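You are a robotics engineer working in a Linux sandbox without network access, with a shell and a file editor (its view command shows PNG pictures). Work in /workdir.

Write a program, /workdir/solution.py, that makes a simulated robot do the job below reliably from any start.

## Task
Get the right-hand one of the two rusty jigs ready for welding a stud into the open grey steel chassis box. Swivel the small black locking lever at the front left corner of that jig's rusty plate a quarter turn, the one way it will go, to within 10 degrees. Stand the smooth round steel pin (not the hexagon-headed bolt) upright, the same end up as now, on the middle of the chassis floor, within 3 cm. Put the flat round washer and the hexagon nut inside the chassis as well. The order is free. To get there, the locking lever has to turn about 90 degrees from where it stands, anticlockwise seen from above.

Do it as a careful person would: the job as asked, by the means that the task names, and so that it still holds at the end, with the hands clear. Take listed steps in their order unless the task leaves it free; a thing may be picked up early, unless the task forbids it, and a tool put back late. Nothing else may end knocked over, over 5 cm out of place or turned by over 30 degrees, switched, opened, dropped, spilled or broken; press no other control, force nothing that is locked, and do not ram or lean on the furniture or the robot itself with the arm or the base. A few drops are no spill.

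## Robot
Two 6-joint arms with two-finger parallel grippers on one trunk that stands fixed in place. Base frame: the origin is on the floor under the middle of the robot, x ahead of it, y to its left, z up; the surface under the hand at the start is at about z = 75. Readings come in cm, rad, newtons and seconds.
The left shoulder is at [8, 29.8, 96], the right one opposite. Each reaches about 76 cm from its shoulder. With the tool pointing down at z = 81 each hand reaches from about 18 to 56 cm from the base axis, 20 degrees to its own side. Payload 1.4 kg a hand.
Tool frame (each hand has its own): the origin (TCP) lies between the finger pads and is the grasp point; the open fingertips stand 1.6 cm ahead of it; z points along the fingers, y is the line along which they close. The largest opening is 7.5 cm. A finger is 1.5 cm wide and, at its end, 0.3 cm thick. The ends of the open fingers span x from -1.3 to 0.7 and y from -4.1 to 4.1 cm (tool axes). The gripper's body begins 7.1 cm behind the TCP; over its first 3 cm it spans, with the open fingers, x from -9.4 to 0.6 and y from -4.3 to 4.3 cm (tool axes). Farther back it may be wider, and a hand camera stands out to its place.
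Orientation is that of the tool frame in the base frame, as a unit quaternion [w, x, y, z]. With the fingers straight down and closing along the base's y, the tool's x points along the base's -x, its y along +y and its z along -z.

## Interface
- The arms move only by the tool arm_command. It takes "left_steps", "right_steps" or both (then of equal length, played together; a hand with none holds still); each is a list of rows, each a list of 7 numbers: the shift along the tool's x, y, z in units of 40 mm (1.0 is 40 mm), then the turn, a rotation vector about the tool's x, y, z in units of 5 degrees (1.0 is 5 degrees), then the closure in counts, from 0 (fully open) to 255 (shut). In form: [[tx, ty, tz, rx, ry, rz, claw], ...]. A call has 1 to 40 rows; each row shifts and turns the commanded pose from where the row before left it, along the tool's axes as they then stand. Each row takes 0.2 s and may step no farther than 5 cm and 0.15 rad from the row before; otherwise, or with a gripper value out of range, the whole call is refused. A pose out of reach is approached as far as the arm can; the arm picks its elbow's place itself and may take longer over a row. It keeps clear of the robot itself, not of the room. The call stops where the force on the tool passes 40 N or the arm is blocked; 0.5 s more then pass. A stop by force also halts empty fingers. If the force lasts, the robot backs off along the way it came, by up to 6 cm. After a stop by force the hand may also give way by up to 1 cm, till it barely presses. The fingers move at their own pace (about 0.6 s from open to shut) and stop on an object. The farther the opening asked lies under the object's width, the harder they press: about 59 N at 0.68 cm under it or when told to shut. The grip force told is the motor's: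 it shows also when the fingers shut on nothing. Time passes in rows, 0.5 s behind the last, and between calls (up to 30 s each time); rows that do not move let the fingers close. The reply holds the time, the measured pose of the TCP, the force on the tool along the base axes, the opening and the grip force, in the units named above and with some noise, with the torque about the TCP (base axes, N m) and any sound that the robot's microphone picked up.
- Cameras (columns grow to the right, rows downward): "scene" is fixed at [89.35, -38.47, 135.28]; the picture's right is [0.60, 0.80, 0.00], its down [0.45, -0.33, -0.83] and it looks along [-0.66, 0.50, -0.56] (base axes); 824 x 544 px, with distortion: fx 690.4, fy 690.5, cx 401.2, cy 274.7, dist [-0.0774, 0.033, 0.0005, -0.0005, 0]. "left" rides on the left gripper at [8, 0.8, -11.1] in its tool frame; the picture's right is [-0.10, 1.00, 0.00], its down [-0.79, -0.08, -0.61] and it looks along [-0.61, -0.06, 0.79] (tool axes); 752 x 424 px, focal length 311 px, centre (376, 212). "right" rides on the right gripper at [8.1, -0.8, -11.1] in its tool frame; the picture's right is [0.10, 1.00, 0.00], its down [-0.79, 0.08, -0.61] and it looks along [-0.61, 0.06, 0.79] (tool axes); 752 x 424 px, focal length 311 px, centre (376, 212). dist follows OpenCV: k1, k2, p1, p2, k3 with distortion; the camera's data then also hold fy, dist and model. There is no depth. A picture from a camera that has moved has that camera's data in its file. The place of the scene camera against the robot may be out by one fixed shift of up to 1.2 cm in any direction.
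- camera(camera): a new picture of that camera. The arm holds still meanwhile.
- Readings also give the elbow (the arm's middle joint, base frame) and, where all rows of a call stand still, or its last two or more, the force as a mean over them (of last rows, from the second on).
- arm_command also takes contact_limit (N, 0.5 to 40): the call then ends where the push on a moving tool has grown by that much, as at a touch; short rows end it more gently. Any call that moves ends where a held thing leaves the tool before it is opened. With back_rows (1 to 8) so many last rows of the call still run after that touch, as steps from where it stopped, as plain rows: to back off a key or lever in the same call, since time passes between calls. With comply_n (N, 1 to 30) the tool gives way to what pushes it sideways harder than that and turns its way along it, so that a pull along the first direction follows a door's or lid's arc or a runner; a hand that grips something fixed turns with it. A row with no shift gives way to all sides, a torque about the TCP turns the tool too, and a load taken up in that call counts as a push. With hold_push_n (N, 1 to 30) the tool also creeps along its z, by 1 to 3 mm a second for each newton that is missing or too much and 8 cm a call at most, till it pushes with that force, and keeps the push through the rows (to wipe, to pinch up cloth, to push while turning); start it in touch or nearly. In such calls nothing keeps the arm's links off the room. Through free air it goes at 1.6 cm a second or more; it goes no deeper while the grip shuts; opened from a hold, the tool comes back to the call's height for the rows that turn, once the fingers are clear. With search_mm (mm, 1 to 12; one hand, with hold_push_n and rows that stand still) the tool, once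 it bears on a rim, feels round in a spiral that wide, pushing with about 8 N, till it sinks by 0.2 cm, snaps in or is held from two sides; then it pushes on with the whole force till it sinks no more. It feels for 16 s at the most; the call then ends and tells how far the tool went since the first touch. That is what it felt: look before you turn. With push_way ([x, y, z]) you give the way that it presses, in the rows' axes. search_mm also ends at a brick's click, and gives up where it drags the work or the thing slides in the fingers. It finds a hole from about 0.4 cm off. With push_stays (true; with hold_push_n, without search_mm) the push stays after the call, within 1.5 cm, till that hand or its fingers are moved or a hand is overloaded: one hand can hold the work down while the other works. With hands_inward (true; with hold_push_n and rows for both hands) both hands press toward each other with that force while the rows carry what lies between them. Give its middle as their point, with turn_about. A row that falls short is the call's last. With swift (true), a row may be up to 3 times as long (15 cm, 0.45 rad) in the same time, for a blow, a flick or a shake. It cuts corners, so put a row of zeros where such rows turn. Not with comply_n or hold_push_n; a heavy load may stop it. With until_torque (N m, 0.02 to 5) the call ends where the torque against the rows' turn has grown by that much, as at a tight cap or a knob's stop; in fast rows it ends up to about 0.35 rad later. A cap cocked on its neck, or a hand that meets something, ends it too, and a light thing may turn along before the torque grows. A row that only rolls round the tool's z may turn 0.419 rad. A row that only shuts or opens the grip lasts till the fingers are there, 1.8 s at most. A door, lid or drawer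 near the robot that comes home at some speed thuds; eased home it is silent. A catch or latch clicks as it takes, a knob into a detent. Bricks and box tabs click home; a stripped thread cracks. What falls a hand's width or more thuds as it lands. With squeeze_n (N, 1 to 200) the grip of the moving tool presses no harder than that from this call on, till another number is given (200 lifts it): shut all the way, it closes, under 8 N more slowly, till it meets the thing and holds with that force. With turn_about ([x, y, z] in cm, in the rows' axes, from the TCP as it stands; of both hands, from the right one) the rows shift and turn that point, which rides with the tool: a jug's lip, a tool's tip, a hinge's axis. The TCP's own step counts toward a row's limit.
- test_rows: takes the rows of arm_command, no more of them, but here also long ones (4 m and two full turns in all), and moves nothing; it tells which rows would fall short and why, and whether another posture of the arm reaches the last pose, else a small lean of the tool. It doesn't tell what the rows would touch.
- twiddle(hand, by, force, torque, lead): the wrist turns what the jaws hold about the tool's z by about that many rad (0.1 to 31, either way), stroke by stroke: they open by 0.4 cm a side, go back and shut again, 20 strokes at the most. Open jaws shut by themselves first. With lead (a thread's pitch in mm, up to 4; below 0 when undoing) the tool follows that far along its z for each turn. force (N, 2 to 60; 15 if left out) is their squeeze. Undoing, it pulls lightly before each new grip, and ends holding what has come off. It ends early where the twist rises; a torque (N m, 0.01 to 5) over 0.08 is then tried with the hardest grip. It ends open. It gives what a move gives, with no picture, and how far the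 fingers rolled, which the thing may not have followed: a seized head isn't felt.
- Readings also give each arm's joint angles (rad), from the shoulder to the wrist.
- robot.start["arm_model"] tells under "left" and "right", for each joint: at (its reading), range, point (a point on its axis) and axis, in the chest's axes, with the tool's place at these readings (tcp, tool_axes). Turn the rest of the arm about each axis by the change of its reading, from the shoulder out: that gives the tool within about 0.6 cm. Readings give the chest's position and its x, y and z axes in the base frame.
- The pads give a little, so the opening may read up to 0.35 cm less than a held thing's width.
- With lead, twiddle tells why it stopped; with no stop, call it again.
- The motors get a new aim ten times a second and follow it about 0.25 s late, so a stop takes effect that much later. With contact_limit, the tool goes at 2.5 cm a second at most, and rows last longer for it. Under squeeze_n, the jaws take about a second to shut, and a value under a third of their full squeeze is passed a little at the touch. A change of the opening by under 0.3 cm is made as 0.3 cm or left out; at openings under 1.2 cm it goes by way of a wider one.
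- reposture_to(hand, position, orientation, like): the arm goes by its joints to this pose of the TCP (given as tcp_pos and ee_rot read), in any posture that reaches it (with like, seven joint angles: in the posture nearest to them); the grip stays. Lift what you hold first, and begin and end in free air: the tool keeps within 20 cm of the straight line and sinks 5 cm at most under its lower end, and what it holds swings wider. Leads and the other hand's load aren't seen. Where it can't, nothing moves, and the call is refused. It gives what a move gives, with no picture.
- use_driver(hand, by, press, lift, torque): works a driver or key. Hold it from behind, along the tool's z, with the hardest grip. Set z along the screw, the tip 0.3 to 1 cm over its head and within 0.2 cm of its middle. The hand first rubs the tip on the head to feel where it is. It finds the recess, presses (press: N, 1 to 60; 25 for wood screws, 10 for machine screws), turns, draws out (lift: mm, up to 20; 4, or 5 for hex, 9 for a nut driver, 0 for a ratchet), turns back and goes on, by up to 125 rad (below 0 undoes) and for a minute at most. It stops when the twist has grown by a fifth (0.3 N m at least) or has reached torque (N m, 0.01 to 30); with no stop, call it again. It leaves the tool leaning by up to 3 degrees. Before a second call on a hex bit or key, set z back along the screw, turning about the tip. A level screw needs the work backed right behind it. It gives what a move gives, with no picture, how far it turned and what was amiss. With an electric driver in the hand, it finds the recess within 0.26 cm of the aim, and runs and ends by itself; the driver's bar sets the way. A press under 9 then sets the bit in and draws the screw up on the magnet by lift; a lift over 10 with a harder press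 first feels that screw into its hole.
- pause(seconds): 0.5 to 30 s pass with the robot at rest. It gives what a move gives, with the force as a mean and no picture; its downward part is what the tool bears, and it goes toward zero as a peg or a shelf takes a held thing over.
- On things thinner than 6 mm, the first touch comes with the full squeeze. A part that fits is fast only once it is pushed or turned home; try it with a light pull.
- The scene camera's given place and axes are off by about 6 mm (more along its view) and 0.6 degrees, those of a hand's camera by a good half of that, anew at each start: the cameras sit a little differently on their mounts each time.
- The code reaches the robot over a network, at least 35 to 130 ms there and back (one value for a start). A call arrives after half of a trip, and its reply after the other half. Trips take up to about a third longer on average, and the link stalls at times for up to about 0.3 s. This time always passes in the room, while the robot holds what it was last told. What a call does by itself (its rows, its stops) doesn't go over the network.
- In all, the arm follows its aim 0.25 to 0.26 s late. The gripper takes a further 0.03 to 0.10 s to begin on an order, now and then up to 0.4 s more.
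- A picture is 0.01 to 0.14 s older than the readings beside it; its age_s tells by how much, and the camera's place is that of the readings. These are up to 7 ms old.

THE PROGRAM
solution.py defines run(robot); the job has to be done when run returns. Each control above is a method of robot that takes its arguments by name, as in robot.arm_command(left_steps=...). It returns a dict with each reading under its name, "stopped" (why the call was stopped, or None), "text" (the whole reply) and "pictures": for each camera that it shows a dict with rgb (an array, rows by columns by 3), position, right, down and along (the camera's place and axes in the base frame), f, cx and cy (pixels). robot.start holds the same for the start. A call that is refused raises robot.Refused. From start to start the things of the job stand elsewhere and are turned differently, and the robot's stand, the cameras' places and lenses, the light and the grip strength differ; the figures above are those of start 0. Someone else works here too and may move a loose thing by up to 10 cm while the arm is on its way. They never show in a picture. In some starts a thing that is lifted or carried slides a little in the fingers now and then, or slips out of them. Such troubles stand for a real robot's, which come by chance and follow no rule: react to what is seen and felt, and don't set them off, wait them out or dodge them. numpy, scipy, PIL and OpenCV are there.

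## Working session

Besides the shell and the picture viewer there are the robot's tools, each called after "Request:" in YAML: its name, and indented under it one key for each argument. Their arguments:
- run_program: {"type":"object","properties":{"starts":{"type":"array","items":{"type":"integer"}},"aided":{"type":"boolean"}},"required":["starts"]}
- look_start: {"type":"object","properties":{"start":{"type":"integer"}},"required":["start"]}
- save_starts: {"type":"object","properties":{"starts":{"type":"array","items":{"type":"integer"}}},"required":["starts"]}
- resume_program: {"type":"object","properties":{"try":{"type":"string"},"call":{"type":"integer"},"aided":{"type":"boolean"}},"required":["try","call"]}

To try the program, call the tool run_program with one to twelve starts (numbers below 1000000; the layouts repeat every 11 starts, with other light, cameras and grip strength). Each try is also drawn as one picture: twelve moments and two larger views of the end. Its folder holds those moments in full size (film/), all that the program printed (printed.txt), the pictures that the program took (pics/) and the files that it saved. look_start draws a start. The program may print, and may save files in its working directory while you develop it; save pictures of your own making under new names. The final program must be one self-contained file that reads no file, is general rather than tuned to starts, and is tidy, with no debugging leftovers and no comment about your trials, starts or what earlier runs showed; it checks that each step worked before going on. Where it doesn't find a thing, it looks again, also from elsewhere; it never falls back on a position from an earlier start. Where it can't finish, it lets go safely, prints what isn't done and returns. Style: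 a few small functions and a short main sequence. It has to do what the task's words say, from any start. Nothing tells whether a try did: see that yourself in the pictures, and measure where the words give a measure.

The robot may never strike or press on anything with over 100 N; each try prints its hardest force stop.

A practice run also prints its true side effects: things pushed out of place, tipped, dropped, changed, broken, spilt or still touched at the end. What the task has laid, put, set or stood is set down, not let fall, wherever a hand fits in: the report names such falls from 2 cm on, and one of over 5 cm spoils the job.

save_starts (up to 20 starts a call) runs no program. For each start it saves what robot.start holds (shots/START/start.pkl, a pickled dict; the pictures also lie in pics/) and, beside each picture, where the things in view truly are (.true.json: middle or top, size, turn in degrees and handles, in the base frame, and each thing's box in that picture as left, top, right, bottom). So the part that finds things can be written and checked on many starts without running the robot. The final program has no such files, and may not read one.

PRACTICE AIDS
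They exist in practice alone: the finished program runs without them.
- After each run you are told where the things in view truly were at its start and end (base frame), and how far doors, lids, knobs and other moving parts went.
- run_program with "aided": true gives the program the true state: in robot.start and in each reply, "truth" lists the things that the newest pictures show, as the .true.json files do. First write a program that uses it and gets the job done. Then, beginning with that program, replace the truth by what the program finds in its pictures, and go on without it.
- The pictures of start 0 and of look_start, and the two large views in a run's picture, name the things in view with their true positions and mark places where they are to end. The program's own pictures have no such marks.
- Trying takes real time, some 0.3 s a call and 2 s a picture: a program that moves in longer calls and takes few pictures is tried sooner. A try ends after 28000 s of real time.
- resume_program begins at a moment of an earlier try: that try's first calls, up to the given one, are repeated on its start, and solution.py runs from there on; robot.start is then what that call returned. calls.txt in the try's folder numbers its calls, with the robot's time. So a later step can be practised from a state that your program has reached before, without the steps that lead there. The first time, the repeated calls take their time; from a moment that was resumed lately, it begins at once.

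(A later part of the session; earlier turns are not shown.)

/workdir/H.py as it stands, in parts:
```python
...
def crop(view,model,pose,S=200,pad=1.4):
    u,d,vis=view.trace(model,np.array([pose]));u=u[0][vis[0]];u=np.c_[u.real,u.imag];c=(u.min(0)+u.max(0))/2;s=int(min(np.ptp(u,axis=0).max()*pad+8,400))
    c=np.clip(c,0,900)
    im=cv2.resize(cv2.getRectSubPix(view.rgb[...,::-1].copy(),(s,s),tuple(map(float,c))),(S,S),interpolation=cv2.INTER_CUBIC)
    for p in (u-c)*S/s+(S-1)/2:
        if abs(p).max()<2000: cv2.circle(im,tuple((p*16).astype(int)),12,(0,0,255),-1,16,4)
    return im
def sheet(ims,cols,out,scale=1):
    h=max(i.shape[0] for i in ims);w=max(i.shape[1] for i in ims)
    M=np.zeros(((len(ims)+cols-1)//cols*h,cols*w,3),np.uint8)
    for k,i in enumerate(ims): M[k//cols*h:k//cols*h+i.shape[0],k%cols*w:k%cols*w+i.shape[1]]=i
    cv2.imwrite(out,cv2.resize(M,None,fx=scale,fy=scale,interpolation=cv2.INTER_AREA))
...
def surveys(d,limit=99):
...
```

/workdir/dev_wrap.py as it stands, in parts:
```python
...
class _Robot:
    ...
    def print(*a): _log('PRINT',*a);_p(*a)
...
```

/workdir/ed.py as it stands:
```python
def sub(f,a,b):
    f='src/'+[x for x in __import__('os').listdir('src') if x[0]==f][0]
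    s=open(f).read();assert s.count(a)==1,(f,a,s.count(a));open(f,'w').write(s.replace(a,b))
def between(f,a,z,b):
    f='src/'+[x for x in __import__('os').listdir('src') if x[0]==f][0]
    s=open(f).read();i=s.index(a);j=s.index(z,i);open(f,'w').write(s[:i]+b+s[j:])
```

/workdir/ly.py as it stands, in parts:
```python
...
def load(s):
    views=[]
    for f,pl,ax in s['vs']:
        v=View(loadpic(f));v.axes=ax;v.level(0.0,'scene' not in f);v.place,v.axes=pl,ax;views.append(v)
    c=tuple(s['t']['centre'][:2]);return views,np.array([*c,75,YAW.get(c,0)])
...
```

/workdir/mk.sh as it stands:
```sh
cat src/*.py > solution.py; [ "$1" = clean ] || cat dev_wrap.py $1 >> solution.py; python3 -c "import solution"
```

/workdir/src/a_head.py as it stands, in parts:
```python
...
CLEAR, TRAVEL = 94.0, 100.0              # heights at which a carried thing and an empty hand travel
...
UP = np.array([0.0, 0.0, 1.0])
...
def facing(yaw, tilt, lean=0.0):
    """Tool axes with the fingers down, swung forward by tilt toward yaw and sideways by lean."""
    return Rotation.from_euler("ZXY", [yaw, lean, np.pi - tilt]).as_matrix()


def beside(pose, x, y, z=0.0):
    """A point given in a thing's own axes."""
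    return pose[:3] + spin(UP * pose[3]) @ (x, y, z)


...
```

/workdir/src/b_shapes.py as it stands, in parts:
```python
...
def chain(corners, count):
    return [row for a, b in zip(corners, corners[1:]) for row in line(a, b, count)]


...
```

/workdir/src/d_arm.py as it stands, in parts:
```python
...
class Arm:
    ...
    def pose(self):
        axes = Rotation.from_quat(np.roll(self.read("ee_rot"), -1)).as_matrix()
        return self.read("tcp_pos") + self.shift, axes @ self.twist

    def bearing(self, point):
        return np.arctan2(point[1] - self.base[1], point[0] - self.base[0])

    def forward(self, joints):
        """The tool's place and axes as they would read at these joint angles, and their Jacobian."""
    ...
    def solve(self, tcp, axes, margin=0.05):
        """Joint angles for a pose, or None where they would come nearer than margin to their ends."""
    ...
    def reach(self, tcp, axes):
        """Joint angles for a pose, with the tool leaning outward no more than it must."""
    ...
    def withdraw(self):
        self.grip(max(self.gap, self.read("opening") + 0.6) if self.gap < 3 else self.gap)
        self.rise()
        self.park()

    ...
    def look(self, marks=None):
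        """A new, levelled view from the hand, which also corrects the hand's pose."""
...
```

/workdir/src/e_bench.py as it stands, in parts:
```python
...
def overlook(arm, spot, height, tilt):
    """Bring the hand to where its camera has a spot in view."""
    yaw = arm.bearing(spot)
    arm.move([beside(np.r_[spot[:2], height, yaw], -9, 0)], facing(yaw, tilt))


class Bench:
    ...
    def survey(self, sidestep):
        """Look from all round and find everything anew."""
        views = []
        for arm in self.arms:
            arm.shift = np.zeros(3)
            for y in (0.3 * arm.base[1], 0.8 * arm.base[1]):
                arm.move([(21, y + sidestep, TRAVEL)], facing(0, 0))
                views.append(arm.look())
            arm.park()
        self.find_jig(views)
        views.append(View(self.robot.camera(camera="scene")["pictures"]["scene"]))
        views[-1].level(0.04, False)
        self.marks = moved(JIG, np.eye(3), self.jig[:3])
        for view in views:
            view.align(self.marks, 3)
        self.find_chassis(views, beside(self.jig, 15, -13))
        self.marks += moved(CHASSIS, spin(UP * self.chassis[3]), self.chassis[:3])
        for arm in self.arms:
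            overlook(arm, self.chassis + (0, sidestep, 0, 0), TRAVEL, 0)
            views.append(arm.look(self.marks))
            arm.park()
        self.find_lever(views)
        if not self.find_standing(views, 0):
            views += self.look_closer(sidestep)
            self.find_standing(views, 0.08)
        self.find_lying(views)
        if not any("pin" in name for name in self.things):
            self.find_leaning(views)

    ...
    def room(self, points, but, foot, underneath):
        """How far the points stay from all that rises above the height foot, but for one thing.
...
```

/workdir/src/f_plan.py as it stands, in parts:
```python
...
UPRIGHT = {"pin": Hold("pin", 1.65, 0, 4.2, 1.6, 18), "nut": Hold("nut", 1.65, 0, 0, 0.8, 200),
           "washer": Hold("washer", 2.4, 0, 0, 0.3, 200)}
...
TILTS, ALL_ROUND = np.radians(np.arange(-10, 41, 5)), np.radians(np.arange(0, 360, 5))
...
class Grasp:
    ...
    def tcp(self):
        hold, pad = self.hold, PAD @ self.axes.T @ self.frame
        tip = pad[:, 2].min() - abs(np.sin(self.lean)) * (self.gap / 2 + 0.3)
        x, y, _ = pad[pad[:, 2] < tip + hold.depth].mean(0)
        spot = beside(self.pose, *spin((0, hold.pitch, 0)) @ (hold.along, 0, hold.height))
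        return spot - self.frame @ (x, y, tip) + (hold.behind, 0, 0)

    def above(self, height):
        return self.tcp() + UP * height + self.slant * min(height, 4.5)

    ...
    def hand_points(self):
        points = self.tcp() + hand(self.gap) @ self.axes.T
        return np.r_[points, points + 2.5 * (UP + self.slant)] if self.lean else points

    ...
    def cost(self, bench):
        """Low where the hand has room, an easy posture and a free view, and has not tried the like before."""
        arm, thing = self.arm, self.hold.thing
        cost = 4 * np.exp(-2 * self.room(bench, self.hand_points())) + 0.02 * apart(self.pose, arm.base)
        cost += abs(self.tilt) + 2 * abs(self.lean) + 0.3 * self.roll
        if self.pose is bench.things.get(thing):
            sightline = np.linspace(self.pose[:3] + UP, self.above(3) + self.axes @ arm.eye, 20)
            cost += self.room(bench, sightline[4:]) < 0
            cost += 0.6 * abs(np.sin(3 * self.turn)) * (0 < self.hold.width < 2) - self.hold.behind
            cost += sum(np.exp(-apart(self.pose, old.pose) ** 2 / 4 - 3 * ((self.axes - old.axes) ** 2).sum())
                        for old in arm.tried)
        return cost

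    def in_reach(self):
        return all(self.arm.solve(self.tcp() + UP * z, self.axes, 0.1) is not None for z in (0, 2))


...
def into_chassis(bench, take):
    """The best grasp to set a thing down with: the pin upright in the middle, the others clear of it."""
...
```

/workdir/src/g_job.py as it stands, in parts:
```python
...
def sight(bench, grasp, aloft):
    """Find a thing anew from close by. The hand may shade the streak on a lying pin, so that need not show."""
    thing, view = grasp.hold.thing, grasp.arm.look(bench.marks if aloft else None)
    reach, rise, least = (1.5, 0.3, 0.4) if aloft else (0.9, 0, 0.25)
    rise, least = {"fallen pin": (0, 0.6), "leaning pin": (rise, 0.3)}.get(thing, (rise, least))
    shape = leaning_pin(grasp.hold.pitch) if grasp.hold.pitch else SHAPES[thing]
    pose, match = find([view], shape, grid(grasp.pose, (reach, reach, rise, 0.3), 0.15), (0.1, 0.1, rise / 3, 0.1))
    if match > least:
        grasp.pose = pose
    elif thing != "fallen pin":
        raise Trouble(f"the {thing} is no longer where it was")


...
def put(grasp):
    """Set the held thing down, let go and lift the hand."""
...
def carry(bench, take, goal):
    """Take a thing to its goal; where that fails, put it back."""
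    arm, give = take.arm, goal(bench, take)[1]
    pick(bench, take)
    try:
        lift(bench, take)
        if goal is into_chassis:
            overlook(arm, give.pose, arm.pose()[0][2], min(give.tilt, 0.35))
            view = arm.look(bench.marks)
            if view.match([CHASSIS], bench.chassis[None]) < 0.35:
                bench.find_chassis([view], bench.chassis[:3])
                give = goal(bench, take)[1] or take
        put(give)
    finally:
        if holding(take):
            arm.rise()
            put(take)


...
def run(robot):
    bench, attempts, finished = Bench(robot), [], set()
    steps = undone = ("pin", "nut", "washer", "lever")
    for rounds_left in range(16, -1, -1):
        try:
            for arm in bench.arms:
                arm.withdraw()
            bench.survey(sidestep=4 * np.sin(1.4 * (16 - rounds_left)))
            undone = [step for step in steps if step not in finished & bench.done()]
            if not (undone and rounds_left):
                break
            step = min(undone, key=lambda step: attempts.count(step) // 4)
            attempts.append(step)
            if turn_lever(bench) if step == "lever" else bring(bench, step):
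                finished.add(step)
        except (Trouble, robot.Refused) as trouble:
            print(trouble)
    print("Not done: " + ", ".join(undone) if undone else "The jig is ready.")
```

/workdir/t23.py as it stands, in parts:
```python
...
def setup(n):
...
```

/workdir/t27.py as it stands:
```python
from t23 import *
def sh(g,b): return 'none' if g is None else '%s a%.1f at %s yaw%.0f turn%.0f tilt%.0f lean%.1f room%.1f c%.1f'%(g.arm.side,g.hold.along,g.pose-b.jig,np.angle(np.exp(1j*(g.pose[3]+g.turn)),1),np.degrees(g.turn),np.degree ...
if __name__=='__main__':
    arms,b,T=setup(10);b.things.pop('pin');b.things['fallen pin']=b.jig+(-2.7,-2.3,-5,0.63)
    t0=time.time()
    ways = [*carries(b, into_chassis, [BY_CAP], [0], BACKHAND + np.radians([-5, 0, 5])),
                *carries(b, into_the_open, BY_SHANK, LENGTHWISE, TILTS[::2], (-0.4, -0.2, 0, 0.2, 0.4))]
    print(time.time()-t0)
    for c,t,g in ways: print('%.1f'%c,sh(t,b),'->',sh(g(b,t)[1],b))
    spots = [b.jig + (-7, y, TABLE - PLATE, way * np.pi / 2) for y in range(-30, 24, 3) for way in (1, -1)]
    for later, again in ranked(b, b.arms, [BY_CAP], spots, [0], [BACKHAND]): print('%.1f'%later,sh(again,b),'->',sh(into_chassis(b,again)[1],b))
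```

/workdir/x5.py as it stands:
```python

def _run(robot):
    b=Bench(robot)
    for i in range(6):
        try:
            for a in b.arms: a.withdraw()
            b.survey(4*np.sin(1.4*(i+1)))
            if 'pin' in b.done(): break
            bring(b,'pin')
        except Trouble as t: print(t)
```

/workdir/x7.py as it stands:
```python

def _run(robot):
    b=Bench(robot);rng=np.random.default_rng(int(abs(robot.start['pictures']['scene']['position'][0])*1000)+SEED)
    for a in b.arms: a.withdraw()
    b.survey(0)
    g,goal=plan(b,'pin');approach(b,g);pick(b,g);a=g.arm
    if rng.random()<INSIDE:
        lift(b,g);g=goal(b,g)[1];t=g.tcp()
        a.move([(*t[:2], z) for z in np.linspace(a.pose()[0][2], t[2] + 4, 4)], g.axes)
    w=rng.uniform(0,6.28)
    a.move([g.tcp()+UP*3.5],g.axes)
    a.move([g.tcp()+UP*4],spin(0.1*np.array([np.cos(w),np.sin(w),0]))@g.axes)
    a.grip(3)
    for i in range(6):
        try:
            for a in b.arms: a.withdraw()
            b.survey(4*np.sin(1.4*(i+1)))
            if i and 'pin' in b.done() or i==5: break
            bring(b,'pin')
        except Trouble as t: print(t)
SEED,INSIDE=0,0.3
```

```bash
cd /workdir && for s in 121 122 123 124 125 127 128 129 130 131; do echo == $s; grep -E "find (nut|washer|pin) .*\] *$" runs/031_start$s/log.txt | awk '{printf "%s %s ", $1,$3; n=split($0,a,/[\[\]]/); printf "(%s)%s| ", a[2],a[3]} $3=="pin"{print ""}' | sed 's/  */ /g' | cut -c1-260; done
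```

```text
== 121
25 washer (28.37 35.15 75.08 0.33) 0.88 | 25 nut (25.95 21.39 75.07 0.92) 0.7 | 25 pin (28.42 9.26 75.06 0.14) 0.72 | 
80 washer (28.5 35.36 74.92 -0.11) 0.9 | 80 nut (26.04 21.56 75.1 0.91) 0.7 | 80 pin (49.72 -2.04 80.3 1.47) 0.59 | 
134 washer (28.39 35.32 75.1 0.32) 0.89 | 134 nut (46.59 5.67 80.23 -0.05) 0.69 | 134 pin (49.69 -1.9 80.31 1.46) 0.65 | 
188 washer (46.58 8.95 80.23 0.05) 0.89 | 188 nut (46.47 5.12 80.27 0.03) 0.69 | 188 pin (49.58 -2.42 80.3 1.47) 0.69 | 
245 washer (46.62 8.95 80.27 0.54) 0.8 | 245 nut (46.53 5.17 80.27 0.02) 0.68 | 245 pin (49.61 -2.39 80.32 1.47) 0.68 | 
== 122
25 washer (33.25 27.26 75.02 0.89) 0.9 | 25 nut ( 25.81 -12.98 74.96 0.06) 0.74 | 25 pin (30.97 -4.36 75.02 1.18) 0.81 | 
76 washer (33.33 27.51 75.08 0.54) 0.9 | 76 nut ( 25.82 -12.9 75.1 0.09) 0.71 | 76 pin (49.33 -6.45 80.25 0.13) 0.62 | 
140 washer (33.39 27.39 74.97 1.26) 0.92 | 140 nut ( 46.84 -13.51 80.22 0.06) 0.74 | 140 pin (49.38 -6.55 80.22 0.11) 0.63 | 
196 washer (46.76 0.31 80.24 0.53) 0.9 | 196 nut ( 46.75 -13.63 80.22 -0.11) 0.64 | 196 pin (49.27 -6.73 80.19 0.12) 0.62 | 
254 washer (46.81 0.29 80.23 0.57) 0.93 | 254 nut ( 46.8 -13.75 80.22 0.06) 0.71 | 254 pin (49.34 -6.76 80.25 0.17) 0.63 | 
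== 123
25 washer (39.14 31.24 75.08 1.21) 0.88 | 25 nut (27.42 -2.59 75.07 0.51) 0.64 | 25 pin (28.51 -8.61 75.06 0.01) 0.73 | 
77 washer (39.07 31.01 75.01 1.41) 0.86 | 77 nut (27.4 -2.78 75.04 1.64) 0.69 | 77 pin (49.76 -1.02 80.3 0.63) 0.66 | 
132 washer (39.18 31.28 75.06 0.89) 0.87 | 132 nut (47.27 -8.46 80.19 -0.36) 0.52 | 132 pin (49.8 -0.99 80.17 -0.39) 0.61 | 
199 washer (47. 6.03 80.27 1.49) 0.78 | 199 nut (47.37 -8.38 80.22 0.05) 0.62 | 199 pin (49.88 -0.91 80.17 0.63) 0.62 | 
256 washer (46.93 5.98 80.26 0.14) 0.79 | 256 nut (47.32 -8.42 80.16 -0.03) 0.63 | 256 pin (49.83 -1. 80.21 0.66) 0.62 | 
== 124
25 washer (27.25 23.05 75.01 -0.07) 0.98 | 25 nut (27.62 10.65 75.06 0.67) 0.74 | 25 pin (32.18 -5.05 74.99 0.95) 0.7 | 
77 washer (27.28 22.99 74.91 0.69) 0.97 | 77 nut (27.63 10.59 75.05 0.58) 0.74 | 77 pin (49.63 -6.91 80.22 0.59) 0.59 | 
104 washer (27.22 23.17 75.05 0.39) 0.98 | 104 nut (27.6 10.76 75.07 0.61) 0.74 | 104 pin (49.59 -6.66 80.22 -0.46) 0.68 | 
167 washer (27.21 23.08 75.04 0.41) 0.96 | 167 nut (47.3 0.72 80.25 0.96) 0.69 | 167 pin (49.59 -6.71 80.19 -0.5 ) 0.67 | 
191 washer (27.22 23.05 75.09 0.38) 0.96 | 191 nut (47.32 0.71 80.26 -0.03) 0.71 | 191 pin (49.67 -6.67 80.18 0.52) 0.7 | 
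== 125
25 washer (29.11 19.15 75.11 0.42) 0.93 | 25 nut (25.05 14.97 75.07 1.03) 0.72 | 25 pin ( 31.31 -16.77 74.97 1.19) 0.78 | 
76 washer (29.11 19.38 75.05 0.68) 0.93 | 76 nut (25.02 15.08 75.11 -0.11) 0.72 | 76 pin (49.19 -6.01 80.4 0.49) 0.58 | 
137 washer (29.11 19.21 75.1 0.23) 0.94 | 137 nut (46.77 0.97 80.16 0.04) 0.7 | 137 pin (49.42 -6.43 80.17 0.5 ) 0.63 | 
195 washer (46.86 4.58 80.32 0.48) 0.89 | 195 nut (46.65 0.91 80.23 0.2 ) 0.65 | 195 pin (49.34 -6.48 80.29 0.51) 0.65 | 
251 washer (46.76 4.46 80.27 0.37) 0.87 | 251 nut (46.57 0.8 80.2 0.23) 0.56 | 251 pin (49.36 -6.51 80.18 1.54) 0.62 | 
== 127
25 washer (25.78 28.6 75.03 0.6 ) 0.95 | 25 nut (27.2 19.71 74.99 -0.09) 0.74 | 25 pin (28.02 14.58 75.11 1.7 ) 0.81 | 
74 washer (25.75 28.25 75.09 0.76) 0.96 | 74 nut (27.12 19.31 75.07 0.89) 0.74 | 74 pin (49.41 -2.17 80.28 0.43) 0.63 | 
104 washer (25.68 28.31 75.07 0.44) 0.94 | 104 nut (29.59 11.91 75.08 0.96) 0.73 | 104 pin (49.33 -2.1 80.27 0.44) 0.62 | 
146 washer (25.65 28.5 75.09 0.64) 0.95 | 146 nut (29.6 12.18 75.06 0.99) 0.73 | 146 pin (49.3 -1.77 80.25 0.46) 0.65 | 
173 washer (25.67 28.52 75.08 0.75) 0.92 | 173 nut (29.61 12.18 75.01 1. ) 0.73 | 173 pin (49.48 -1.8 80.17 0.54) 0.6 | 
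226 washer (25.77 28.31 75.07 0.03) 0.96 | 226 nut (47.53 4.83 80.24 0.35) 0.74 | 226 pin (49.54 -2.13 80.18 -0.6 ) 0.62 | 
279 washer (47.28 8.56 80.27 1.85) 0.99 | 279 nut (47.54 4.81 80.22 0.35) 0.73 | 279 pin (49.58 -2.1 80.09 1.55) 0.63 | 
337 washer (47.24 8.7 80.24 0.9 ) 0.84 | 337 nut (47.56 4.99 80.13 0.37) 0.73 | 337 pin (49.36 -2.11 80.32 0.49) 0.62 | 
== 128
25 washer (26.56 25.47 75.07 0.61) 0.98 | 25 nut (29.62 5.23 74.9 0.49) 0.7 | 25 pin ( 32.62 -11.72 74.92 -0.34) 0.49 | 
79 washer (26.55 25.42 75. 0.13) 0.98 | 79 nut (29.52 5.25 75.06 0.52) 0.68 | 79 pin (53.2 -4.59 80.13 1.15) 0.58 | 
144 washer (26.58 25.42 74.99 1.17) 0.99 | 144 nut ( 52.89 -12.3 80.19 0.37) 0.66 | 144 pin (53.22 -4.55 80.17 1.11) 0.62 | 
200 washer (48.78 1.28 80.28 0.76) 0.9 | 200 nut ( 52.95 -12.38 80.15 0.37) 0.67 | 200 pin (53.23 -4.65 80.13 1.19) 0.62 | 
256 washer (48.78 1.34 80.27 0.79) 0.89 | 256 nut ( 52.95 -12.33 80.16 1.4 ) 0.66 | 256 pin (53.3 -4.52 80.15 0.11) 0.63 | 
== 129
25 washer (37.82 33.84 75.05 0.65) 0.86 | 25 nut (25.74 24.05 75.06 0.34) 0.73 | 25 pin (29.54 19.67 74.97 0.34) 0.79 | 
77 washer (37.81 33.88 75.08 0.5 ) 0.87 | 77 nut (25.7 24.08 75.03 0.38) 0.72 | 77 pin (49.72 -1.66 80.19 0.43) 0.76 | 
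107 washer (37.89 33.94 75.09 0.3 ) 0.85 | 107 nut (27.16 33.84 75.09 0.33) 0.73 | 107 pin (49.85 -1.62 80.19 0.47) 0.72 | 
168 washer (37.7 33.78 75.11 0.48) 0.87 | 168 nut (47.06 5.97 80.19 1.14) 0.64 | 168 pin (49.68 -1.7 80.18 1.52) 0.77 | 
245 washer (47.08 9.52 80.27 0.19) 0.92 | 245 nut (47.07 5.89 80.23 1.02) 0.71 | 245 pin (49.66 -1.77 80.19 -0.58) 0.75 | 
303 washer (47.16 9.63 80.21 0.39) 0.97 | 303 nut (47.11 5.96 80.21 0.96) 0.73 | 303 pin (49.69 -1.7 80.19 0.43) 0.7 | 
== 130
25 washer (32.55 25.03 75. 0.98) 0.92 | 25 nut (24.8 11.91 75. 0.83) 0.75 | 25 pin ( 20.31 -13.87 75.02 0.6 ) 0.65 | 
75 washer (32.57 24.96 74.95 0.06) 0.93 | 75 nut (24.77 11.89 75.08 0.74) 0.73 | 75 pin ( 44.25 -11.5 80.2 0.53) 0.68 | 
102 washer (32.49 24.97 75. 1.02) 0.92 | 102 nut (24.74 11.87 75.05 0.73) 0.76 | 102 pin ( 44.24 -11.54 80.24 0.5 ) 0.66 | 
161 washer (32.47 24.96 74.95 1.02) 0.93 | 161 nut (41.99 -4.39 80.24 1.2 ) 0.38 | 161 nut (22.52 1.53 74.85 0.79) 0.34 | 161 pin ( 44.19 -11.57 80.23 0.44) 0.63 | 
179 washer (32.5 24.99 74.92 1.24) 1.02 | 179 nut (42. -4.38 80.24 1.2 ) 0.38 | 179 nut (22.32 1.32 74.96 0.71) 0.38 | 179 pin ( 44.19 -11.58 80.24 0.44) 0.63 | 
207 washer (32.53 25.04 74.98 1.28) 0.93 | 207 nut (22.25 1.59 74.93 0.65) 0.32 | 207 nut (22.25 1.61 74.92 0.64) 0.32 | 207 pin ( 44.26 -11.47 80.22 0.44) 0.64 | 
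225 washer (32.43 25.03 75.09 0.36) 1.02 | 225 nut ( 49.99 -25.57 80.15 0.82) 0.39 | 225 nut (22.32 1.39 74.95 0.68) 0.34 | 225 pin ( 44.25 -11.47 80.23 0.44) 0.64 | 
248 washer (32.54 25.02 74.96 0.97) 0.93 | 248 nut (42.04 -4.32 80.26 0.08) 0.61 | 248 pin ( 44.21 -11.45 80.19 0.57) 0.65 | 
304 washer (42.54 -0.62 80.17 0.16) 0.93 | 304 nut (42.13 -4.23 80.15 0.04) 0.66 | 304 pin ( 44.28 -11.51 80.17 0.55) 0.67 | 
362 washer (42.51 -0.72 80.19 0.06) 0.56 | 362 nut (42.06 -4.33 80.2 1.22) 0.44 | 362 nut (42.05 -4.32 80.18 1.22) 0.44 | 362 pin ( 44.3 -11.6 80.29 0.47) 0.64 | 
380 washer (42.53 -0.79 80.28 0.38) 0.56 | 380 nut (42.05 -4.34 80.21 1.23) 0.43 | 380 nut (42.05 -4.32 80.19 1.22) 0.44 | 380 pin ( 44.3 -11.6 80.29 0.46) 0.64 | 
== 131
25 washer (24.54 29.27 75.06 0.77) 0.87 | 25 nut (22.86 14.89 74.99 0.79) 0.73 | 25 pin (24.45 3.7 74.93 0.89) 0.76 | 
74 washer (24.62 29.25 74.92 0.42) 0.91 | 74 nut (22.89 15.06 75.04 0.12) 0.74 | 74 pin (44.64 -6.37 80.34 0.45) 0.63 | 
101 washer (24.51 29.14 75.12 0.65) 0.91 | 101 nut (22.85 14.95 75.02 0.19) 0.76 | 101 pin (44.64 -6.39 80.27 0.51) 0.64 | 
170 washer (24.57 28.97 75.05 0.79) 0.92 | 170 nut (41.6 0.75 80.19 0.62) 0.41 | 170 nut (22.41 6.41 74.9 0.68) 0.34 | 170 pin (44.63 -6.58 80.22 0.5 ) 0.74 | 
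188 washer (24.51 28.98 75.04 0.54) 1.01 | 188 nut (22.4 6.3 74.97 0.69) 0.38 | 188 nut (22.4 6.28 74.99 0.69) 0.38 | 188 pin (44.63 -6.58 80.22 -0.54) 0.74 | 
216 washer (24.56 28.97 75.05 1.01) 0.92 | 216 nut (41.58 0.88 80.18 1.09) 0.59 | 216 pin (44.66 -6.54 80.2 0.48) 0.69 | 
245 washer (24.54 29.35 75.02 0.69) 0.91 | 245 nut (41.5 1.12 80.23 1.07) 0.71 | 245 pin (44.59 -6.18 80.22 0.49) 0.62 | 
307 washer (42.22 4.63 80.22 -0.32) 0.87 | 307 nut (41.57 0.87 80.18 0. ) 0.72 | 307 pin (44.65 -6.37 80.18 0.52) 0.65 | 
365 washer (42.21 4.55 80.18 0.12) 0.51 | 365 washer (42.2 4.56 80.17 0.13) 0.51 | 365 nut (41.56 0.7 80.23 -0.01) 0.63 | 365 pin (44.62 -6.55 80.21 0.56) 0.68 | 
383 washer (42.21 4.55 80.18 0.12) 0.51 | 383 washer (42.21 4.55 80.18 0.14) 0.51 | 383 nut (41.56 0.7 80.23 -0.01) 0.63 | 383 pin (44.62 -6.54 80.21 -0.52) 0.68 | 
```

```bash
cd /workdir && grep -E "^(161|179|207|248|362) find (nut|washer|pin)" runs/031_start130/log.txt | cut -c1-200; grep -E "^( 25|170|365) find (nut|washer|pin)" runs/031_start131/log.txt | cut -c1-200;  grep -E "^( 25) find (nut|washer|pin)" runs/031_start128/log.txt | cut -c1-200; grep -E "^(1[45][0-9]|16[01]) look" runs/031_start130/log.txt; cat fl.py; sed -n '/^104 PLAN/,/^123 PRINT/p' runs/031_start127/log.txt | cut -c1-200
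```

```text
161 find washer [32.47 24.96 74.95  1.02] 0.93 [0.92 0.93 0.59 0.64 0.47 0.01 0.35]
161 find nut [41.99 -4.39 80.24  1.2 ] 0.38 [0.05 0.04 0.01 0.01 0.56 0.01 0.2 ]
161 find nut [22.52  1.53 74.85  0.79] 0.34 [0.01 0.03 0.13 0.31 0.13 0.01 0.37]
161 find pin [ 44.19 -11.57  80.23   0.44] 0.63 [0.01 0.26 0.54 0.04 0.65 0.5  0.62]
179 find washer [32.5  24.99 74.92  1.24] 1.02 [0.9  0.9  0.61 0.62 0.46 0.01 0.33 1.04 1.   0.4  0.01 0.01 0.49]
179 find nut [42.   -4.38 80.24  1.2 ] 0.38 [0.05 0.04 0.01 0.01 0.56 0.01 0.2  0.03 0.01 0.02 0.01 0.05 0.04]
179 find nut [22.32  1.32 74.96  0.71] 0.38 [0.01 0.02 0.08 0.37 0.04 0.01 0.15 0.05 0.01 0.01 0.01 0.38 0.09]
179 find pin [ 44.19 -11.58  80.24   0.44] 0.63 [0.01 0.27 0.53 0.04 0.65 0.49 0.62 0.1  0.07 0.01 0.08 0.03 0.04]
207 find washer [32.53 25.04 74.98  1.28] 0.93 [0.95 0.91 0.79 0.6  0.48 0.01 0.54]
207 find nut [22.25  1.59 74.93  0.65] 0.32 [0.02 0.02 0.3  0.34 0.03 0.01 0.04]
207 find nut [22.25  1.61 74.92  0.64] 0.32 [0.02 0.02 0.31 0.33 0.03 0.01 0.05]
207 find pin [ 44.26 -11.47  80.22   0.44] 0.64 [0.01 0.35 0.49 0.01 0.66 0.47 0.63]
248 find washer [32.54 25.02 74.96  0.97] 0.93 [0.93 0.92 0.71 0.48 0.47 0.01 0.39]
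248 find nut [42.04 -4.32 80.26  0.08] 0.61 [0.05 0.01 0.01 0.05 0.56 0.15 0.67]
248 find pin [ 44.21 -11.45  80.19   0.57] 0.65 [0.01 0.31 0.3  0.66 0.64 0.49 0.46]
362 find washer [42.51 -0.72 80.19  0.06] 0.56 [0.05 0.01 0.01 0.01 0.88 0.01 0.24]
362 find nut [42.06 -4.33 80.2   1.22] 0.44 [0.01 0.01 0.01 0.03 0.56 0.02 0.31]
362 find nut [42.05 -4.32 80.18  1.22] 0.44 [0.01 0.02 0.02 0.03 0.57 0.01 0.31]
362 find pin [ 44.3  -11.6   80.29   0.47] 0.64 [0.03 0.42 0.39 0.03 0.66 0.41 0.62]
 25 find washer [24.54 29.27 75.06  0.77] 0.87 [0.49 0.57 0.89 0.01 0.64 0.01 0.85]
 25 find nut [22.86 14.89 74.99  0.79] 0.73 [0.74 0.72 0.61 0.54 0.39 0.01 0.34]
 25 find pin [24.45  3.7  74.93  0.89] 0.76 [0.72 0.58 0.81 0.59 0.46 0.01 0.43]
170 find washer [24.57 28.97 75.05  0.79] 0.92 [0.92 0.91 0.79 0.01 0.66 0.01 0.53]
170 find nut [41.6   0.75 80.19  0.62] 0.41 [0.08 0.01 0.01 0.1  0.56 0.27 0.06]
170 find nut [22.41  6.41 74.9   0.68] 0.34 [0.01 0.01 0.32 0.37 0.04 0.01 0.17]
170 find pin [44.63 -6.58 80.22  0.5 ] 0.74 [0.04 0.2  0.77 0.01 0.65 0.45 0.71]
365 find washer [42.21  4.55 80.18  0.12] 0.51 [0.13 0.07 0.01 0.03 0.85 0.01 0.17]
365 find washer [42.2   4.56 80.17  0.13] 0.51 [0.12 0.07 0.01 0.03 0.85 0.01 0.17]
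365 find nut [41.56  0.7  80.23 -0.01] 0.63 [0.09 0.01 0.03 0.01 0.57 0.01 0.68]
365 find pin [44.62 -6.55 80.21  0.56] 0.68 [0.06 0.26 0.6  0.01 0.66 0.48 0.71]
 25 find washer [26.56 25.47 75.07  0.61] 0.98 [0.99 0.98 0.9  0.05 0.93 0.01 0.01]
 25 find nut [29.62  5.23 74.9   0.49] 0.7 [0.7  0.62 0.71 0.38 0.58 0.01 0.01]
 25 find pin [ 32.62 -11.72  74.92  -0.34] 0.49 [0.5  0.34 0.48 0.06 0.26 0.01 0.01]
146 look left tcp [20.69  5.65 99.97] shift [0. 0. 0.] twist [-1.27 -1.54  4.46]
148 look left tcp [ 21.22  20.41 100.04] shift [0. 0. 0.] twist [-1.19 -1.24  4.54]
151 look right tcp [ 20.75 -12.86  99.81] shift [0. 0. 0.] twist [-0.59  0.39  2.74]
153 look right tcp [ 21.23 -27.38 100.03] shift [0. 0. 0.] twist [-1.23 -0.01  2.51]
157 look left tcp [ 38.73  -8.51 100.03] shift [ 0.31 -0.03 -0.24] twist [-2.28  0.15  4.68]
160 look right tcp [ 35.81 -18.85  99.87] shift [-0.06 -0.2  -0.06] twist [-1.01 -0.05  2.81]
from H import *
ims=[]
for n in sys.argv[1:]:
    if '/' in n: d=n;M=picmap(d);continue
    im=cv2.imread(M[int(n)]);cv2.putText(im,d.split('/')[1]+' '+n,(4,14),0,.5,(0,255,255));ims.append(im if im.shape[0]>500 else im[:300])
sheet(ims,min(2,len(ims)),'v/m.png')
104 PLAN right nut a0.0 b0.0 at [-5.18  0.01 -4.92  0.96] yaw165 turn110 tilt0 lean0.0 room1.3 cost 2.1 -> right nut a0.0 b0.0 at [ 12.18 -20.97   0.25   0.  ] yaw0 turn0 tilt9 lean0.0 room1.5
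106 align [-0.63  0.73 -0.21] 0.21
106 look right tcp [28.91 12.61 94.38] shift [-0.74  0.85 -0.14] twist [ 2.45  0.08 -1.56]
107 grip 2.95 -> 2.91 0.1 [28.88 12.6  94.23]
108   steer [29.75 11.86 85.68] off [ 0.03 -0.19 -0.63] [-0.5  0.3 -0.1] F [-1.  -1.2  0.5]
109 align [-0.01 -0.06 -0.35] 0.2
109 look right tcp [29.77 11.62 84.7 ] shift [-0.75  0.79 -0.49] twist [ 2.59  0.38 -1.88]
109 find nut [29.64 11.93 74.99  0.99] 0.86 
110   steer [29.79 11.89 79.59] off [-0.09 -0.02 -0.31] [-0.2  0.2  0. ] F [-1.4 -1.   0.6]
111   steer [29.79 11.89 79.59] off [-0.02 -0.12 -0.25] [-0.3  0.  -0.2] F [ 2.6  4.  -0.6]
112 align [ 0. -0.  0.] 0.07
112 look right tcp [29.77 11.77 79.34] shift [-0.75  0.79 -0.49] twist [ 2.29  0.06 -1.99]
112 find nut [29.66 12.05 75.18  1.02] 0.77 
113   steer [29.82 12.01 78.32] off [0.12 0.14 0.39] [ 0.7 -0.1 -0.1] F [-0.7  0.2  1.9]
114   steer [29.82 12.01 77.94] off [ 0.13  0.05 -0.1 ] [ 0.2 -0.2 -0.1] F [-0.3 -0.6  2.3]
115   steer [29.82 12.01 77.42] off [-0.03 -0.07 -0.17] [-0. -0.  0.] F [-1.9 -2.2  1.5]
116   steer [29.82 12.01 77.05] off [ 0.1   0.1  -0.12] [ 0.3 -0.2 -0.1] F [1.5 2.5 0.8]
117   steer [29.82 12.01 76.73] off [ 0.09 -0.17 -0.09] [-0.1  0.  -0.4] F [-3.4 -5.8  1.1]
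118   steer [29.82 12.01 76.44] off [-0.02  0.08 -0.06] [ 0.3 -0.2  0. ] F [0.7 2.5 1.7]
119   steer [29.82 12.01 76.18] off [0.   0.05 0.19] [ 0.1 -0.1  0. ] F [-1.6 -4.2  1.2]
122 sink True
123 look right tcp [29.87 12.01 76.33] shift [-0.75  0.79 -0.49] twist [ 2.4   0.4  -1.87]
123 find nut [29.57 11.56 74.73  0.88] 0.21 
123 PRINT the nut is no longer where it was
```

```bash
cd /workdir && sed -i 's/ims.append(im if im.shape\[0\]>500 else im\[:300\])/ims.append(im)/' fl.py && python3 fl.py runs/031_start130 157 160 runs/031_start127 112 123
```

```text
(no output)
```

View /workdir/v/m.png

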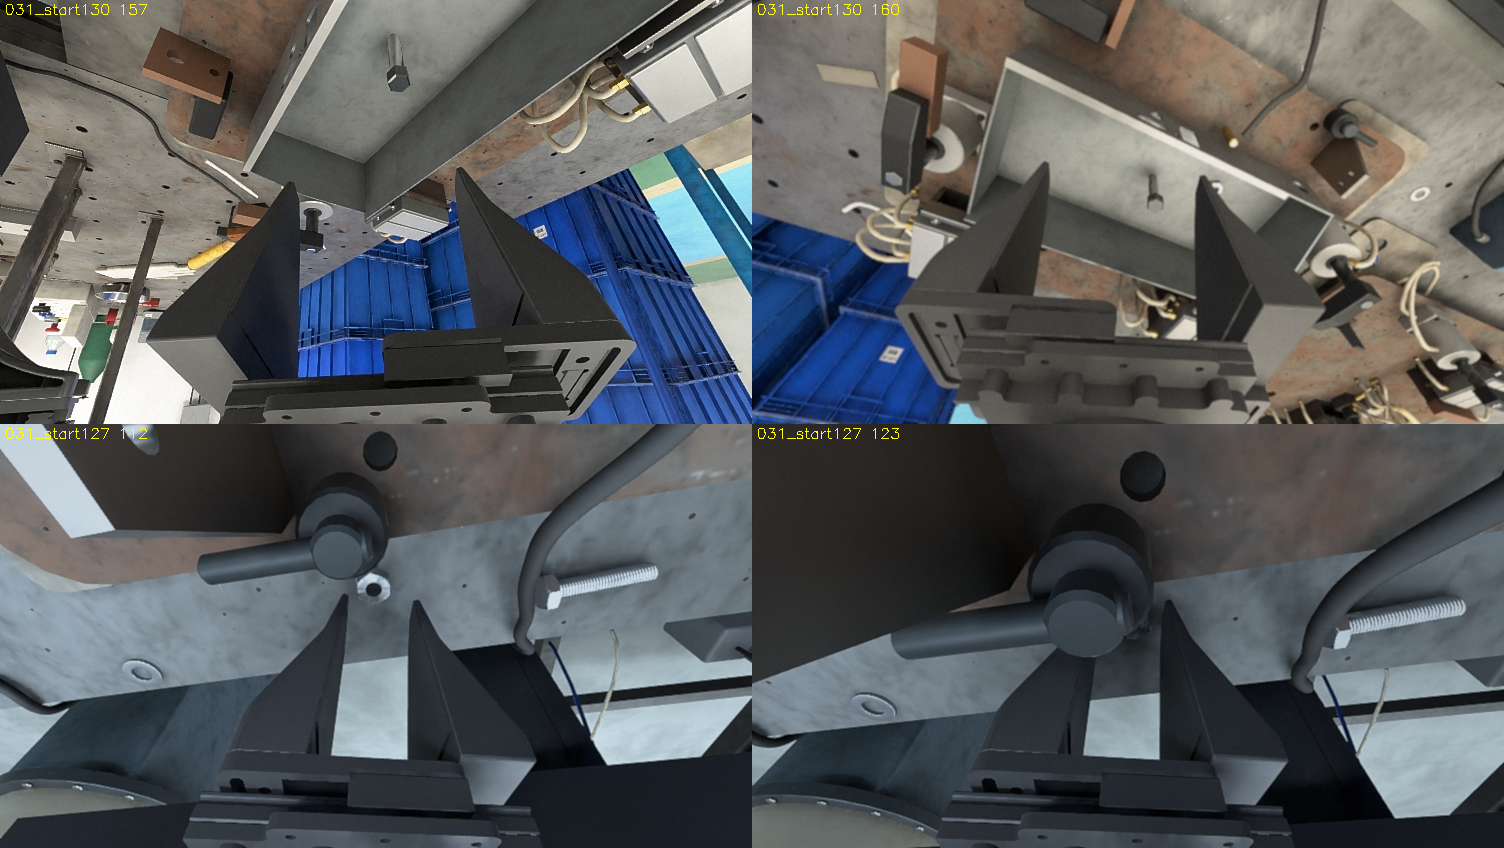

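```bash
cd /workdir && cat > t34.py <<'E'
from t23 import *
def seen(arm,b,tcp,axes,p):
    q=arm.reach(tcp,axes);t,ax,_=arm.forward(q);c=t+ax@arm.eye;r=(p-c)@(ax@arm.eye_axes);r=r/r[2]
    across,down=abs(r[0]),r[1]
    if across>1.15 or abs(down)>0.64: return 0
    if down>-0.17 and (0.2<across<0.54+1.1*down or down>0.3): return 0
    return int(b.room(np.linspace(p+(-1,0,.3),c,80),None,80.2,False)>0)
S=[setup(n) for n in (0,1,7,9,10)]
for back,ys,z in ((9,(0,),100),(12,(-6,6),100),(14,(-6,6),100),(9,(-6,6),100),(9,(-6,6),96),(6,(-6,6),96)):
  print(back,ys,z)
  for arms,b,T in S:
    b.things={};o=[]
    for ss in (0,4,-4,1.3,-2.5):
        n=[]
        for x,y in ((-2.5,-11),(-2.5,-7),(0,0),(-2.5,7),(-2.5,11)):
            p=beside(b.chassis,x,y,.3);k=0
            for a in arms:
                for yy in ys:
                    spot=b.chassis+(0,yy+ss,0,0);yaw=a.bearing(spot)
                    k+=seen(a,b,beside(np.r_[spot[:2],z,yaw],-back,0),facing(yaw,0),p)
            n.append(str(k))
        o.append(''.join(n))
    print('  ',*o)
E
python3 t34.py
```

```text
9 (0,) 100
   22222 01222 22200 22222 22220
   22220 02222 22200 22221 22210
   22211 02222 22211 22221 22211
   22220 11222 22200 12220 22200
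   12220 11222 22200 12221 22200
12 (-6, 6) 100
   23432 22433 34422 23432 33422
   33422 23433 34321 33432 33422
   22422 11432 23222 22422 22422
   33422 33432 34222 33422 34422
   33432 23443 34422 33432 34422
14 (-6, 6) 100
   33433 23443 34422 33433 33432
   33432 33443 34422 33433 33422
   11421 22433 22411 22432 12411
   33432 33443 34422 33332 34422
   33433 33443 34422 33433 34432
9 (-6, 6) 100
   22422 22242 24222 22422 24422
   23422 22432 43232 22422 24323
   23333 22333 32221 22433 23322
   23422 22422 33222 23422 33322
   23422 22432 34221 22422 33322
9 (-6, 6) 96
   23422 12333 33321 22432 33422
   33422 12332 33221 23422 33421
   22422 22332 22222 12422 22322
   33422 13432 33222 33422 33322
   33422 22433 33321 23422 33422
6 (-6, 6) 96
   22422 22232 24223 22422 22223
   22322 22322 23231 22422 23233
   22333 22223 33232 22433 24232
   23323 22422 33231 22422 33232
   22422 22322 33222 22422 23221
```

```bash
cd /workdir && python3 - <<'E'
from ed import *
sub('e','''            overlook(arm, self.chassis + (0, sidestep, 0, 0), TRAVEL, 0)
            views.append(arm.look(self.marks))
''','''            for y in (-6, 6):
                overlook(arm, beside(self.chassis, 0, y + sidestep / 2), TRAVEL, 0)
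                views.append(arm.look(self.marks))
''')
sub('f','''        return all(self.arm.solve(self.tcp() + UP * z, self.axes, 0.1) is not None for z in (0, 2))
''','''        """Whether the arm gets there, and stays clear of the other one, which is parked."""
        return (abs(self.hand_points()[:, 1] + self.arm.base[1]).min() > 12
                and all(self.arm.solve(self.tcp() + UP * z, self.axes, 0.1) is not None for z in (0, 2)))
''')
sub('f','''            sightline = np.linspace(self.pose[:3] + UP, self.above(3) + self.axes @ arm.eye, 20)
            cost += self.room(bench, sightline[4:]) < 0
''','''            for height in (0, 3):
                sightline = np.linspace(self.pose[:3] + UP, self.above(height) + self.axes @ arm.eye, 20)
                cost += 0.6 * (self.room(bench, sightline[4:]) < 0)
''')
sub('g','''    elif thing != "fallen pin":''','''    elif aloft and thing != "fallen pin":''')
sub('g','''            for arm in bench.arms:
                arm.withdraw()
            bench.survey''','''            bench.survey''')
sub('e','''        views = []
        for arm in self.arms:
            arm.shift''','''        views = []
        for arm in sorted(self.arms, key=lambda arm: -abs(arm.bearing(arm.pose()[0]))):
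            arm.withdraw()
        for arm in self.arms:
            arm.shift''')
sub('e','"""Look from all round and find everything anew."""','"""Take the hands clear, look from all round and find everything anew."""')
sub('g','''        put(give)
''','''        put(give)
        bench.last_seen[give.hold.thing] = give.pose
''')
E
sed -i '/for a in b.arms: a.withdraw()/d' x5.py x7.py; sh mk.sh x5.py; sed -n '44,52p' runs/029_start0/calls.txt
```

```text
44 101.8 s arm_command
45 105.0 s arm_command
46 106.3 s arm_command
47 107.3 s arm_command
48 108.4 s arm_command
49 111.8 s arm_command
50 112.0 s camera
51 115.5 s arm_command
52 115.6 s camera
```

Request:
resume_program:
  try: "029_start0"
  call: 48
  aided: true

```text
start 0: the program ran to its end; ended at 855 s after 272 calls; force stops 0; side effects: stop pin was let fall 4 cm into its place; picture: runs/032_start0/film.png
truly, at the start (base frame, cm): locking lever middle [34.8, 13.1, 82.6], turned to 0.0 degrees (shut 0.0, open 90.0); stop pin middle [29.0, 9.2, 77.9], turned 123.0 degrees; steel chassis middle [49.5, -1.5, 84.6], turned -90.0 degrees; washer middle [28.9, 35.1, 75.1], turned -120.0 degrees; nut middle [26.5, 21.3, 75.4], turned 113.0 degrees; right swing clamp arm middle [47.6, -22.4, 90.5], turned to 0.0 degrees (shut 0.0, open 90.0); right swing clamp rod middle [51.6, -22.4, 87.3], slid to 0.0 (shut 0.0, open 1.2); air tube offcut middle [44.2, -38.8, 75.3], turned -90.0 degrees; start box lead middle [26.5, -31.0, 74.4]; steel strip middle [55.4, -36.7, 75.1], turned -72.0 degrees; red start button middle [51.1, -49.2, 82.8], slid to -0.0 (shut 0.0, open 0.4); left swing clamp arm middle [48.5, 20.0, 91.7], turned to 0.0 degrees (shut 0.0, open 90.0); start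 button box middle [50.4, -48.5, 78.9], turned -48.0 degrees; left swing clamp rod middle [46.2, 20.0, 87.5], slid to 0.0 (shut 0.0, open 3.0); bolt middle [28.0, -6.2, 75.9], turned -90.0 degrees; foot switch middle [33.6, 54.6, 79.3], turned -90.0 degrees
truly, at the end (base frame, cm): locking lever middle [34.8, 13.1, 82.6], turned to 0.0 degrees (shut 0.0, open 90.0); stop pin middle [31.8, 8.0, 77.8], turned 125.0 degrees; steel chassis middle [49.5, -1.5, 84.6], turned -90.0 degrees; washer middle [28.9, 35.1, 75.1], turned -120.0 degrees; nut middle [26.5, 21.3, 75.4], turned 113.0 degrees; start box lead middle [26.5, -31.0, 74.4]; left swing clamp rod middle [46.2, 20.0, 87.5], slid to 0.0 (shut 0.0, open 3.0); right swing clamp arm middle [47.6, -22.4, 90.5], turned to 0.0 degrees (shut 0.0, open 90.0); left swing clamp arm middle [48.5, 20.0, 91.7], turned to 0.0 degrees (shut 0.0, open 90.0); bolt middle [28.0, -6.2, 75.9], turned -90.0 degrees; foot switch middle [33.6, 54.6, 79.3], turned -90.0 degrees; pedal lead middle [25.6, 38.9, 66.1]; right swing clamp rod middle [51.6, -22.4, 87.3], slid to 0.0 (shut 0.0, open 1.2); air tube offcut middle [44.2, -38.8, 75.3], turned -90.0 degrees; rear jig near clamp rod middle [52.9, 52.1, 88.3], slid to 0.0 (shut 0.0, open 2.5); rear jig near clamp arm middle [52.9, 54.4, 92.7], turned to 0.0 degrees (shut 0.0, open 90.0)
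truly, parts that move: locking lever turns from 0 (shut) to 90 (open) degrees: 0 at the start, 0 to 0 on the way, 0 at the end; right swing clamp arm turns from 0 (shut) to 90 (open) degrees: 0 at the start, 0 to 0 on the way, 0 at the end; right swing clamp rod slides from 0 (shut) to 12 (open) mm: 0 at the start, 0 to 0 on the way, 0 at the end; red start button slides from 0 (shut) to 4 (open) mm: -0 at the start, -0 to -0 on the way, -0 at the end; left swing clamp arm turns from 0 (shut) to 90 (open) degrees: 0 at the start, 0 to 0 on the way, 0 at the end; left swing clamp rod slides from 0 (shut) to 30 (open) mm: 0 at the start, 0 to 0 on the way, 0 at the end; rear jig near clamp rod slides from 0 (shut) to 25 (open) mm: 0 at the start, 0 to 0 on the way, 0 at the end; rear jig near clamp arm turns from 0 (shut) to 90 (open) degrees: 0 at the start, 0 to 0 on the way, 0 at the end
neither hand can get at the leaning pin
neither hand can get at the leaning pin
neither hand can get at the leaning pin
neither hand can get at the leaning pin
neither hand can get at the leaning pin
neither hand can get at the leaning pin
```

```bash
cd /workdir && grep -E "^ 2[0-9] (find|TRUTH)|^ 3[0-9] find" runs/032_start0/log.txt | cut -c1-200 | head -24; grep -m2 "TRUTH stop" runs/032_start0/log.txt; cat > t35.py <<'E'
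from t27 import *
arms,b,T=setup(0);b.things.pop('pin')
V,J=pickle.load(open('runs/032_start0/finds.pkl','rb'))
o=[v for v in V if v[1]=='other'][:7];k=np.argmax([v[3][1] for v in o]);b.pitch=np.radians(16+4*k);pose=o[k][3][0]
b.jig=[v for v in V if v[1]=='HANDLE'][0][3][0]*(1,1,1,0);b.lever=b.jig+(0,0,0,np.pi/2)
b.things['leaning pin']=pose;print(pose-b.jig,b.pitch)
holds = [UPRIGHT["pin"]._replace(thing='leaning pin', along=-0.4, height=4.6, pitch=b.pitch)]
gs=[g for g in starmap(Grasp,product(b.arms,holds,[pose],ALL_ROUND,np.radians(np.arange(-20,56,10)))) if g.roll<1.95]
gs.sort(key=lambda g:g.cost(b))
for g in gs[:12]: print(sh(g,b),g.in_reach(),g.tcp()-b.jig[:3],g.axes[:,2],into_chassis(b,g)[0])
E
python3 t35.py
```

```text
 29 find HANDLE [34.4  12.6  80.    1.56] 0.64 [0.56 0.01 0.66 0.63 0.18 0.01 0.01 0.41 0.01]
 29 find washer [28.49 35.39 75.06  0.7 ] 0.94 [0.95 0.93 0.53 0.01 0.38 0.01 0.01 0.84 0.03]
 29 find nut [26.1  21.62 75.08  0.95] 0.75 [0.77 0.69 0.73 0.67 0.3  0.01 0.01 0.59 0.01]
 29 find pin [ 32.84 -11.84  75.     1.44] 0.31 [0.04 0.04 0.01 0.01 0.01 0.29 0.33 0.01 0.01]
  1 TRUTH stop pin {'centre': [31.8, 8.0, 77.8], 'size': [1.9, 1.6, 5.8], 'yaw': 125.0, 'tilt': 28, 'foot_top_z': [74.7, 81.0]}
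[-4.23 -3.48 -4.97 -0.55] 0.4886921905584123
left a-0.4 at [-4.23 -3.48 -4.97 -0.55] yaw-47 turn345 tilt30 lean0.0 room-0.3 c8.9 True [-2.32 -4.51  0.99] [-0.05 -0.12 -0.99] 1.6118591424132203
left a-0.4 at [-4.23 -3.48 -4.97 -0.55] yaw-37 turn355 tilt40 lean0.0 room-0.3 c9.1 True [-2.44 -4.54  0.95] [ 0.15 -0.16 -0.98] 1.7988417515944504
left a-0.4 at [-4.23 -3.48 -4.97 -0.55] yaw-52 turn340 tilt30 lean0.0 room-0.3 c9.1 True [-2.29 -4.48  0.99] [-0.08 -0.15 -0.99] 1.6118591424132203
left a-0.4 at [-4.23 -3.48 -4.97 -0.55] yaw-12 turn20 tilt30 lean0.0 room-0.3 c9.2 True [-2.47 -4.77  0.99] [ 0.1   0.14 -0.99] 1.6118591424132203
left a-0.4 at [-4.23 -3.48 -4.97 -0.55] yaw-57 turn335 tilt20 lean0.0 room-0.3 c9.3 True [-2.21 -4.52  0.97] [-0.22 -0.04 -0.98] 1.4332092429697143
left a-0.4 at [-4.23 -3.48 -4.97 -0.55] yaw-52 turn340 tilt20 lean0.0 room-0.3 c9.4 True [-2.24 -4.54  0.97] [-0.2  -0.02 -0.98] 1.4332092429697143
left a-0.4 at [-4.23 -3.48 -4.97 -0.55] yaw-32 turn0 tilt40 lean0.0 room-0.4 c9.5 True [-2.46 -4.58  0.95] [ 0.18 -0.11 -0.98] 1.7988417515944504
left a-0.4 at [-4.23 -3.48 -4.97 -0.55] yaw-57 turn335 tilt30 lean0.0 room-0.3 c9.5 True [-2.25 -4.45  0.98] [-0.12 -0.18 -0.98] 1.6118591424132203
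left a-0.4 at [-4.23 -3.48 -4.97 -0.55] yaw-12 turn20 tilt40 lean0.0 room-0.3 c9.6 True [-2.54 -4.75  0.94] [ 0.26  0.1  -0.96] 1.7988417515944504
left a-0.4 at [-4.23 -3.48 -4.97 -0.55] yaw-27 turn5 tilt50 lean0.0 room-0.3 c9.6 True [-2.53 -4.59  0.84] [ 0.35 -0.14 -0.93] 2.048097989215396
left a-0.4 at [-4.23 -3.48 -4.97 -0.55] yaw-42 turn350 tilt30 lean0.0 room-0.4 c9.6 True [-2.35 -4.54  1.  ] [-0.02 -0.09 -1.  ] 1.6118591424132203
left a-0.4 at [-4.23 -3.48 -4.97 -0.55] yaw-22 turn10 tilt50 lean0.0 room-0.3 c9.6 True [-2.55 -4.63  0.84] [ 0.38 -0.08 -0.92] 2.048097989215396
```

```bash
cd /workdir && cat > t36.py <<'E'
from H import *
d='runs/032_start0'
for n,b,views in surveys(d,1):
    ims=[]
    for v in (views[0],views[2],views[4],views[8]):
        m=chain([(-11,-8.2,-4.6),(-6,-8.2,-3.4),(-2,-8,1.5),(3,-7.7,1.9),(6.5,-7.5,1.5)],6)
        ims.append(crop(v,m,b.jig,400,1.2))
    sheet(ims,4,'v/m.png')
E
python3 t36.py; grep -h -A12 '"earth lead"' shots/1/pics/*.true.json | head -30 | tr -d ' \n' | cut -c1-600
```

```text
(no output)
```

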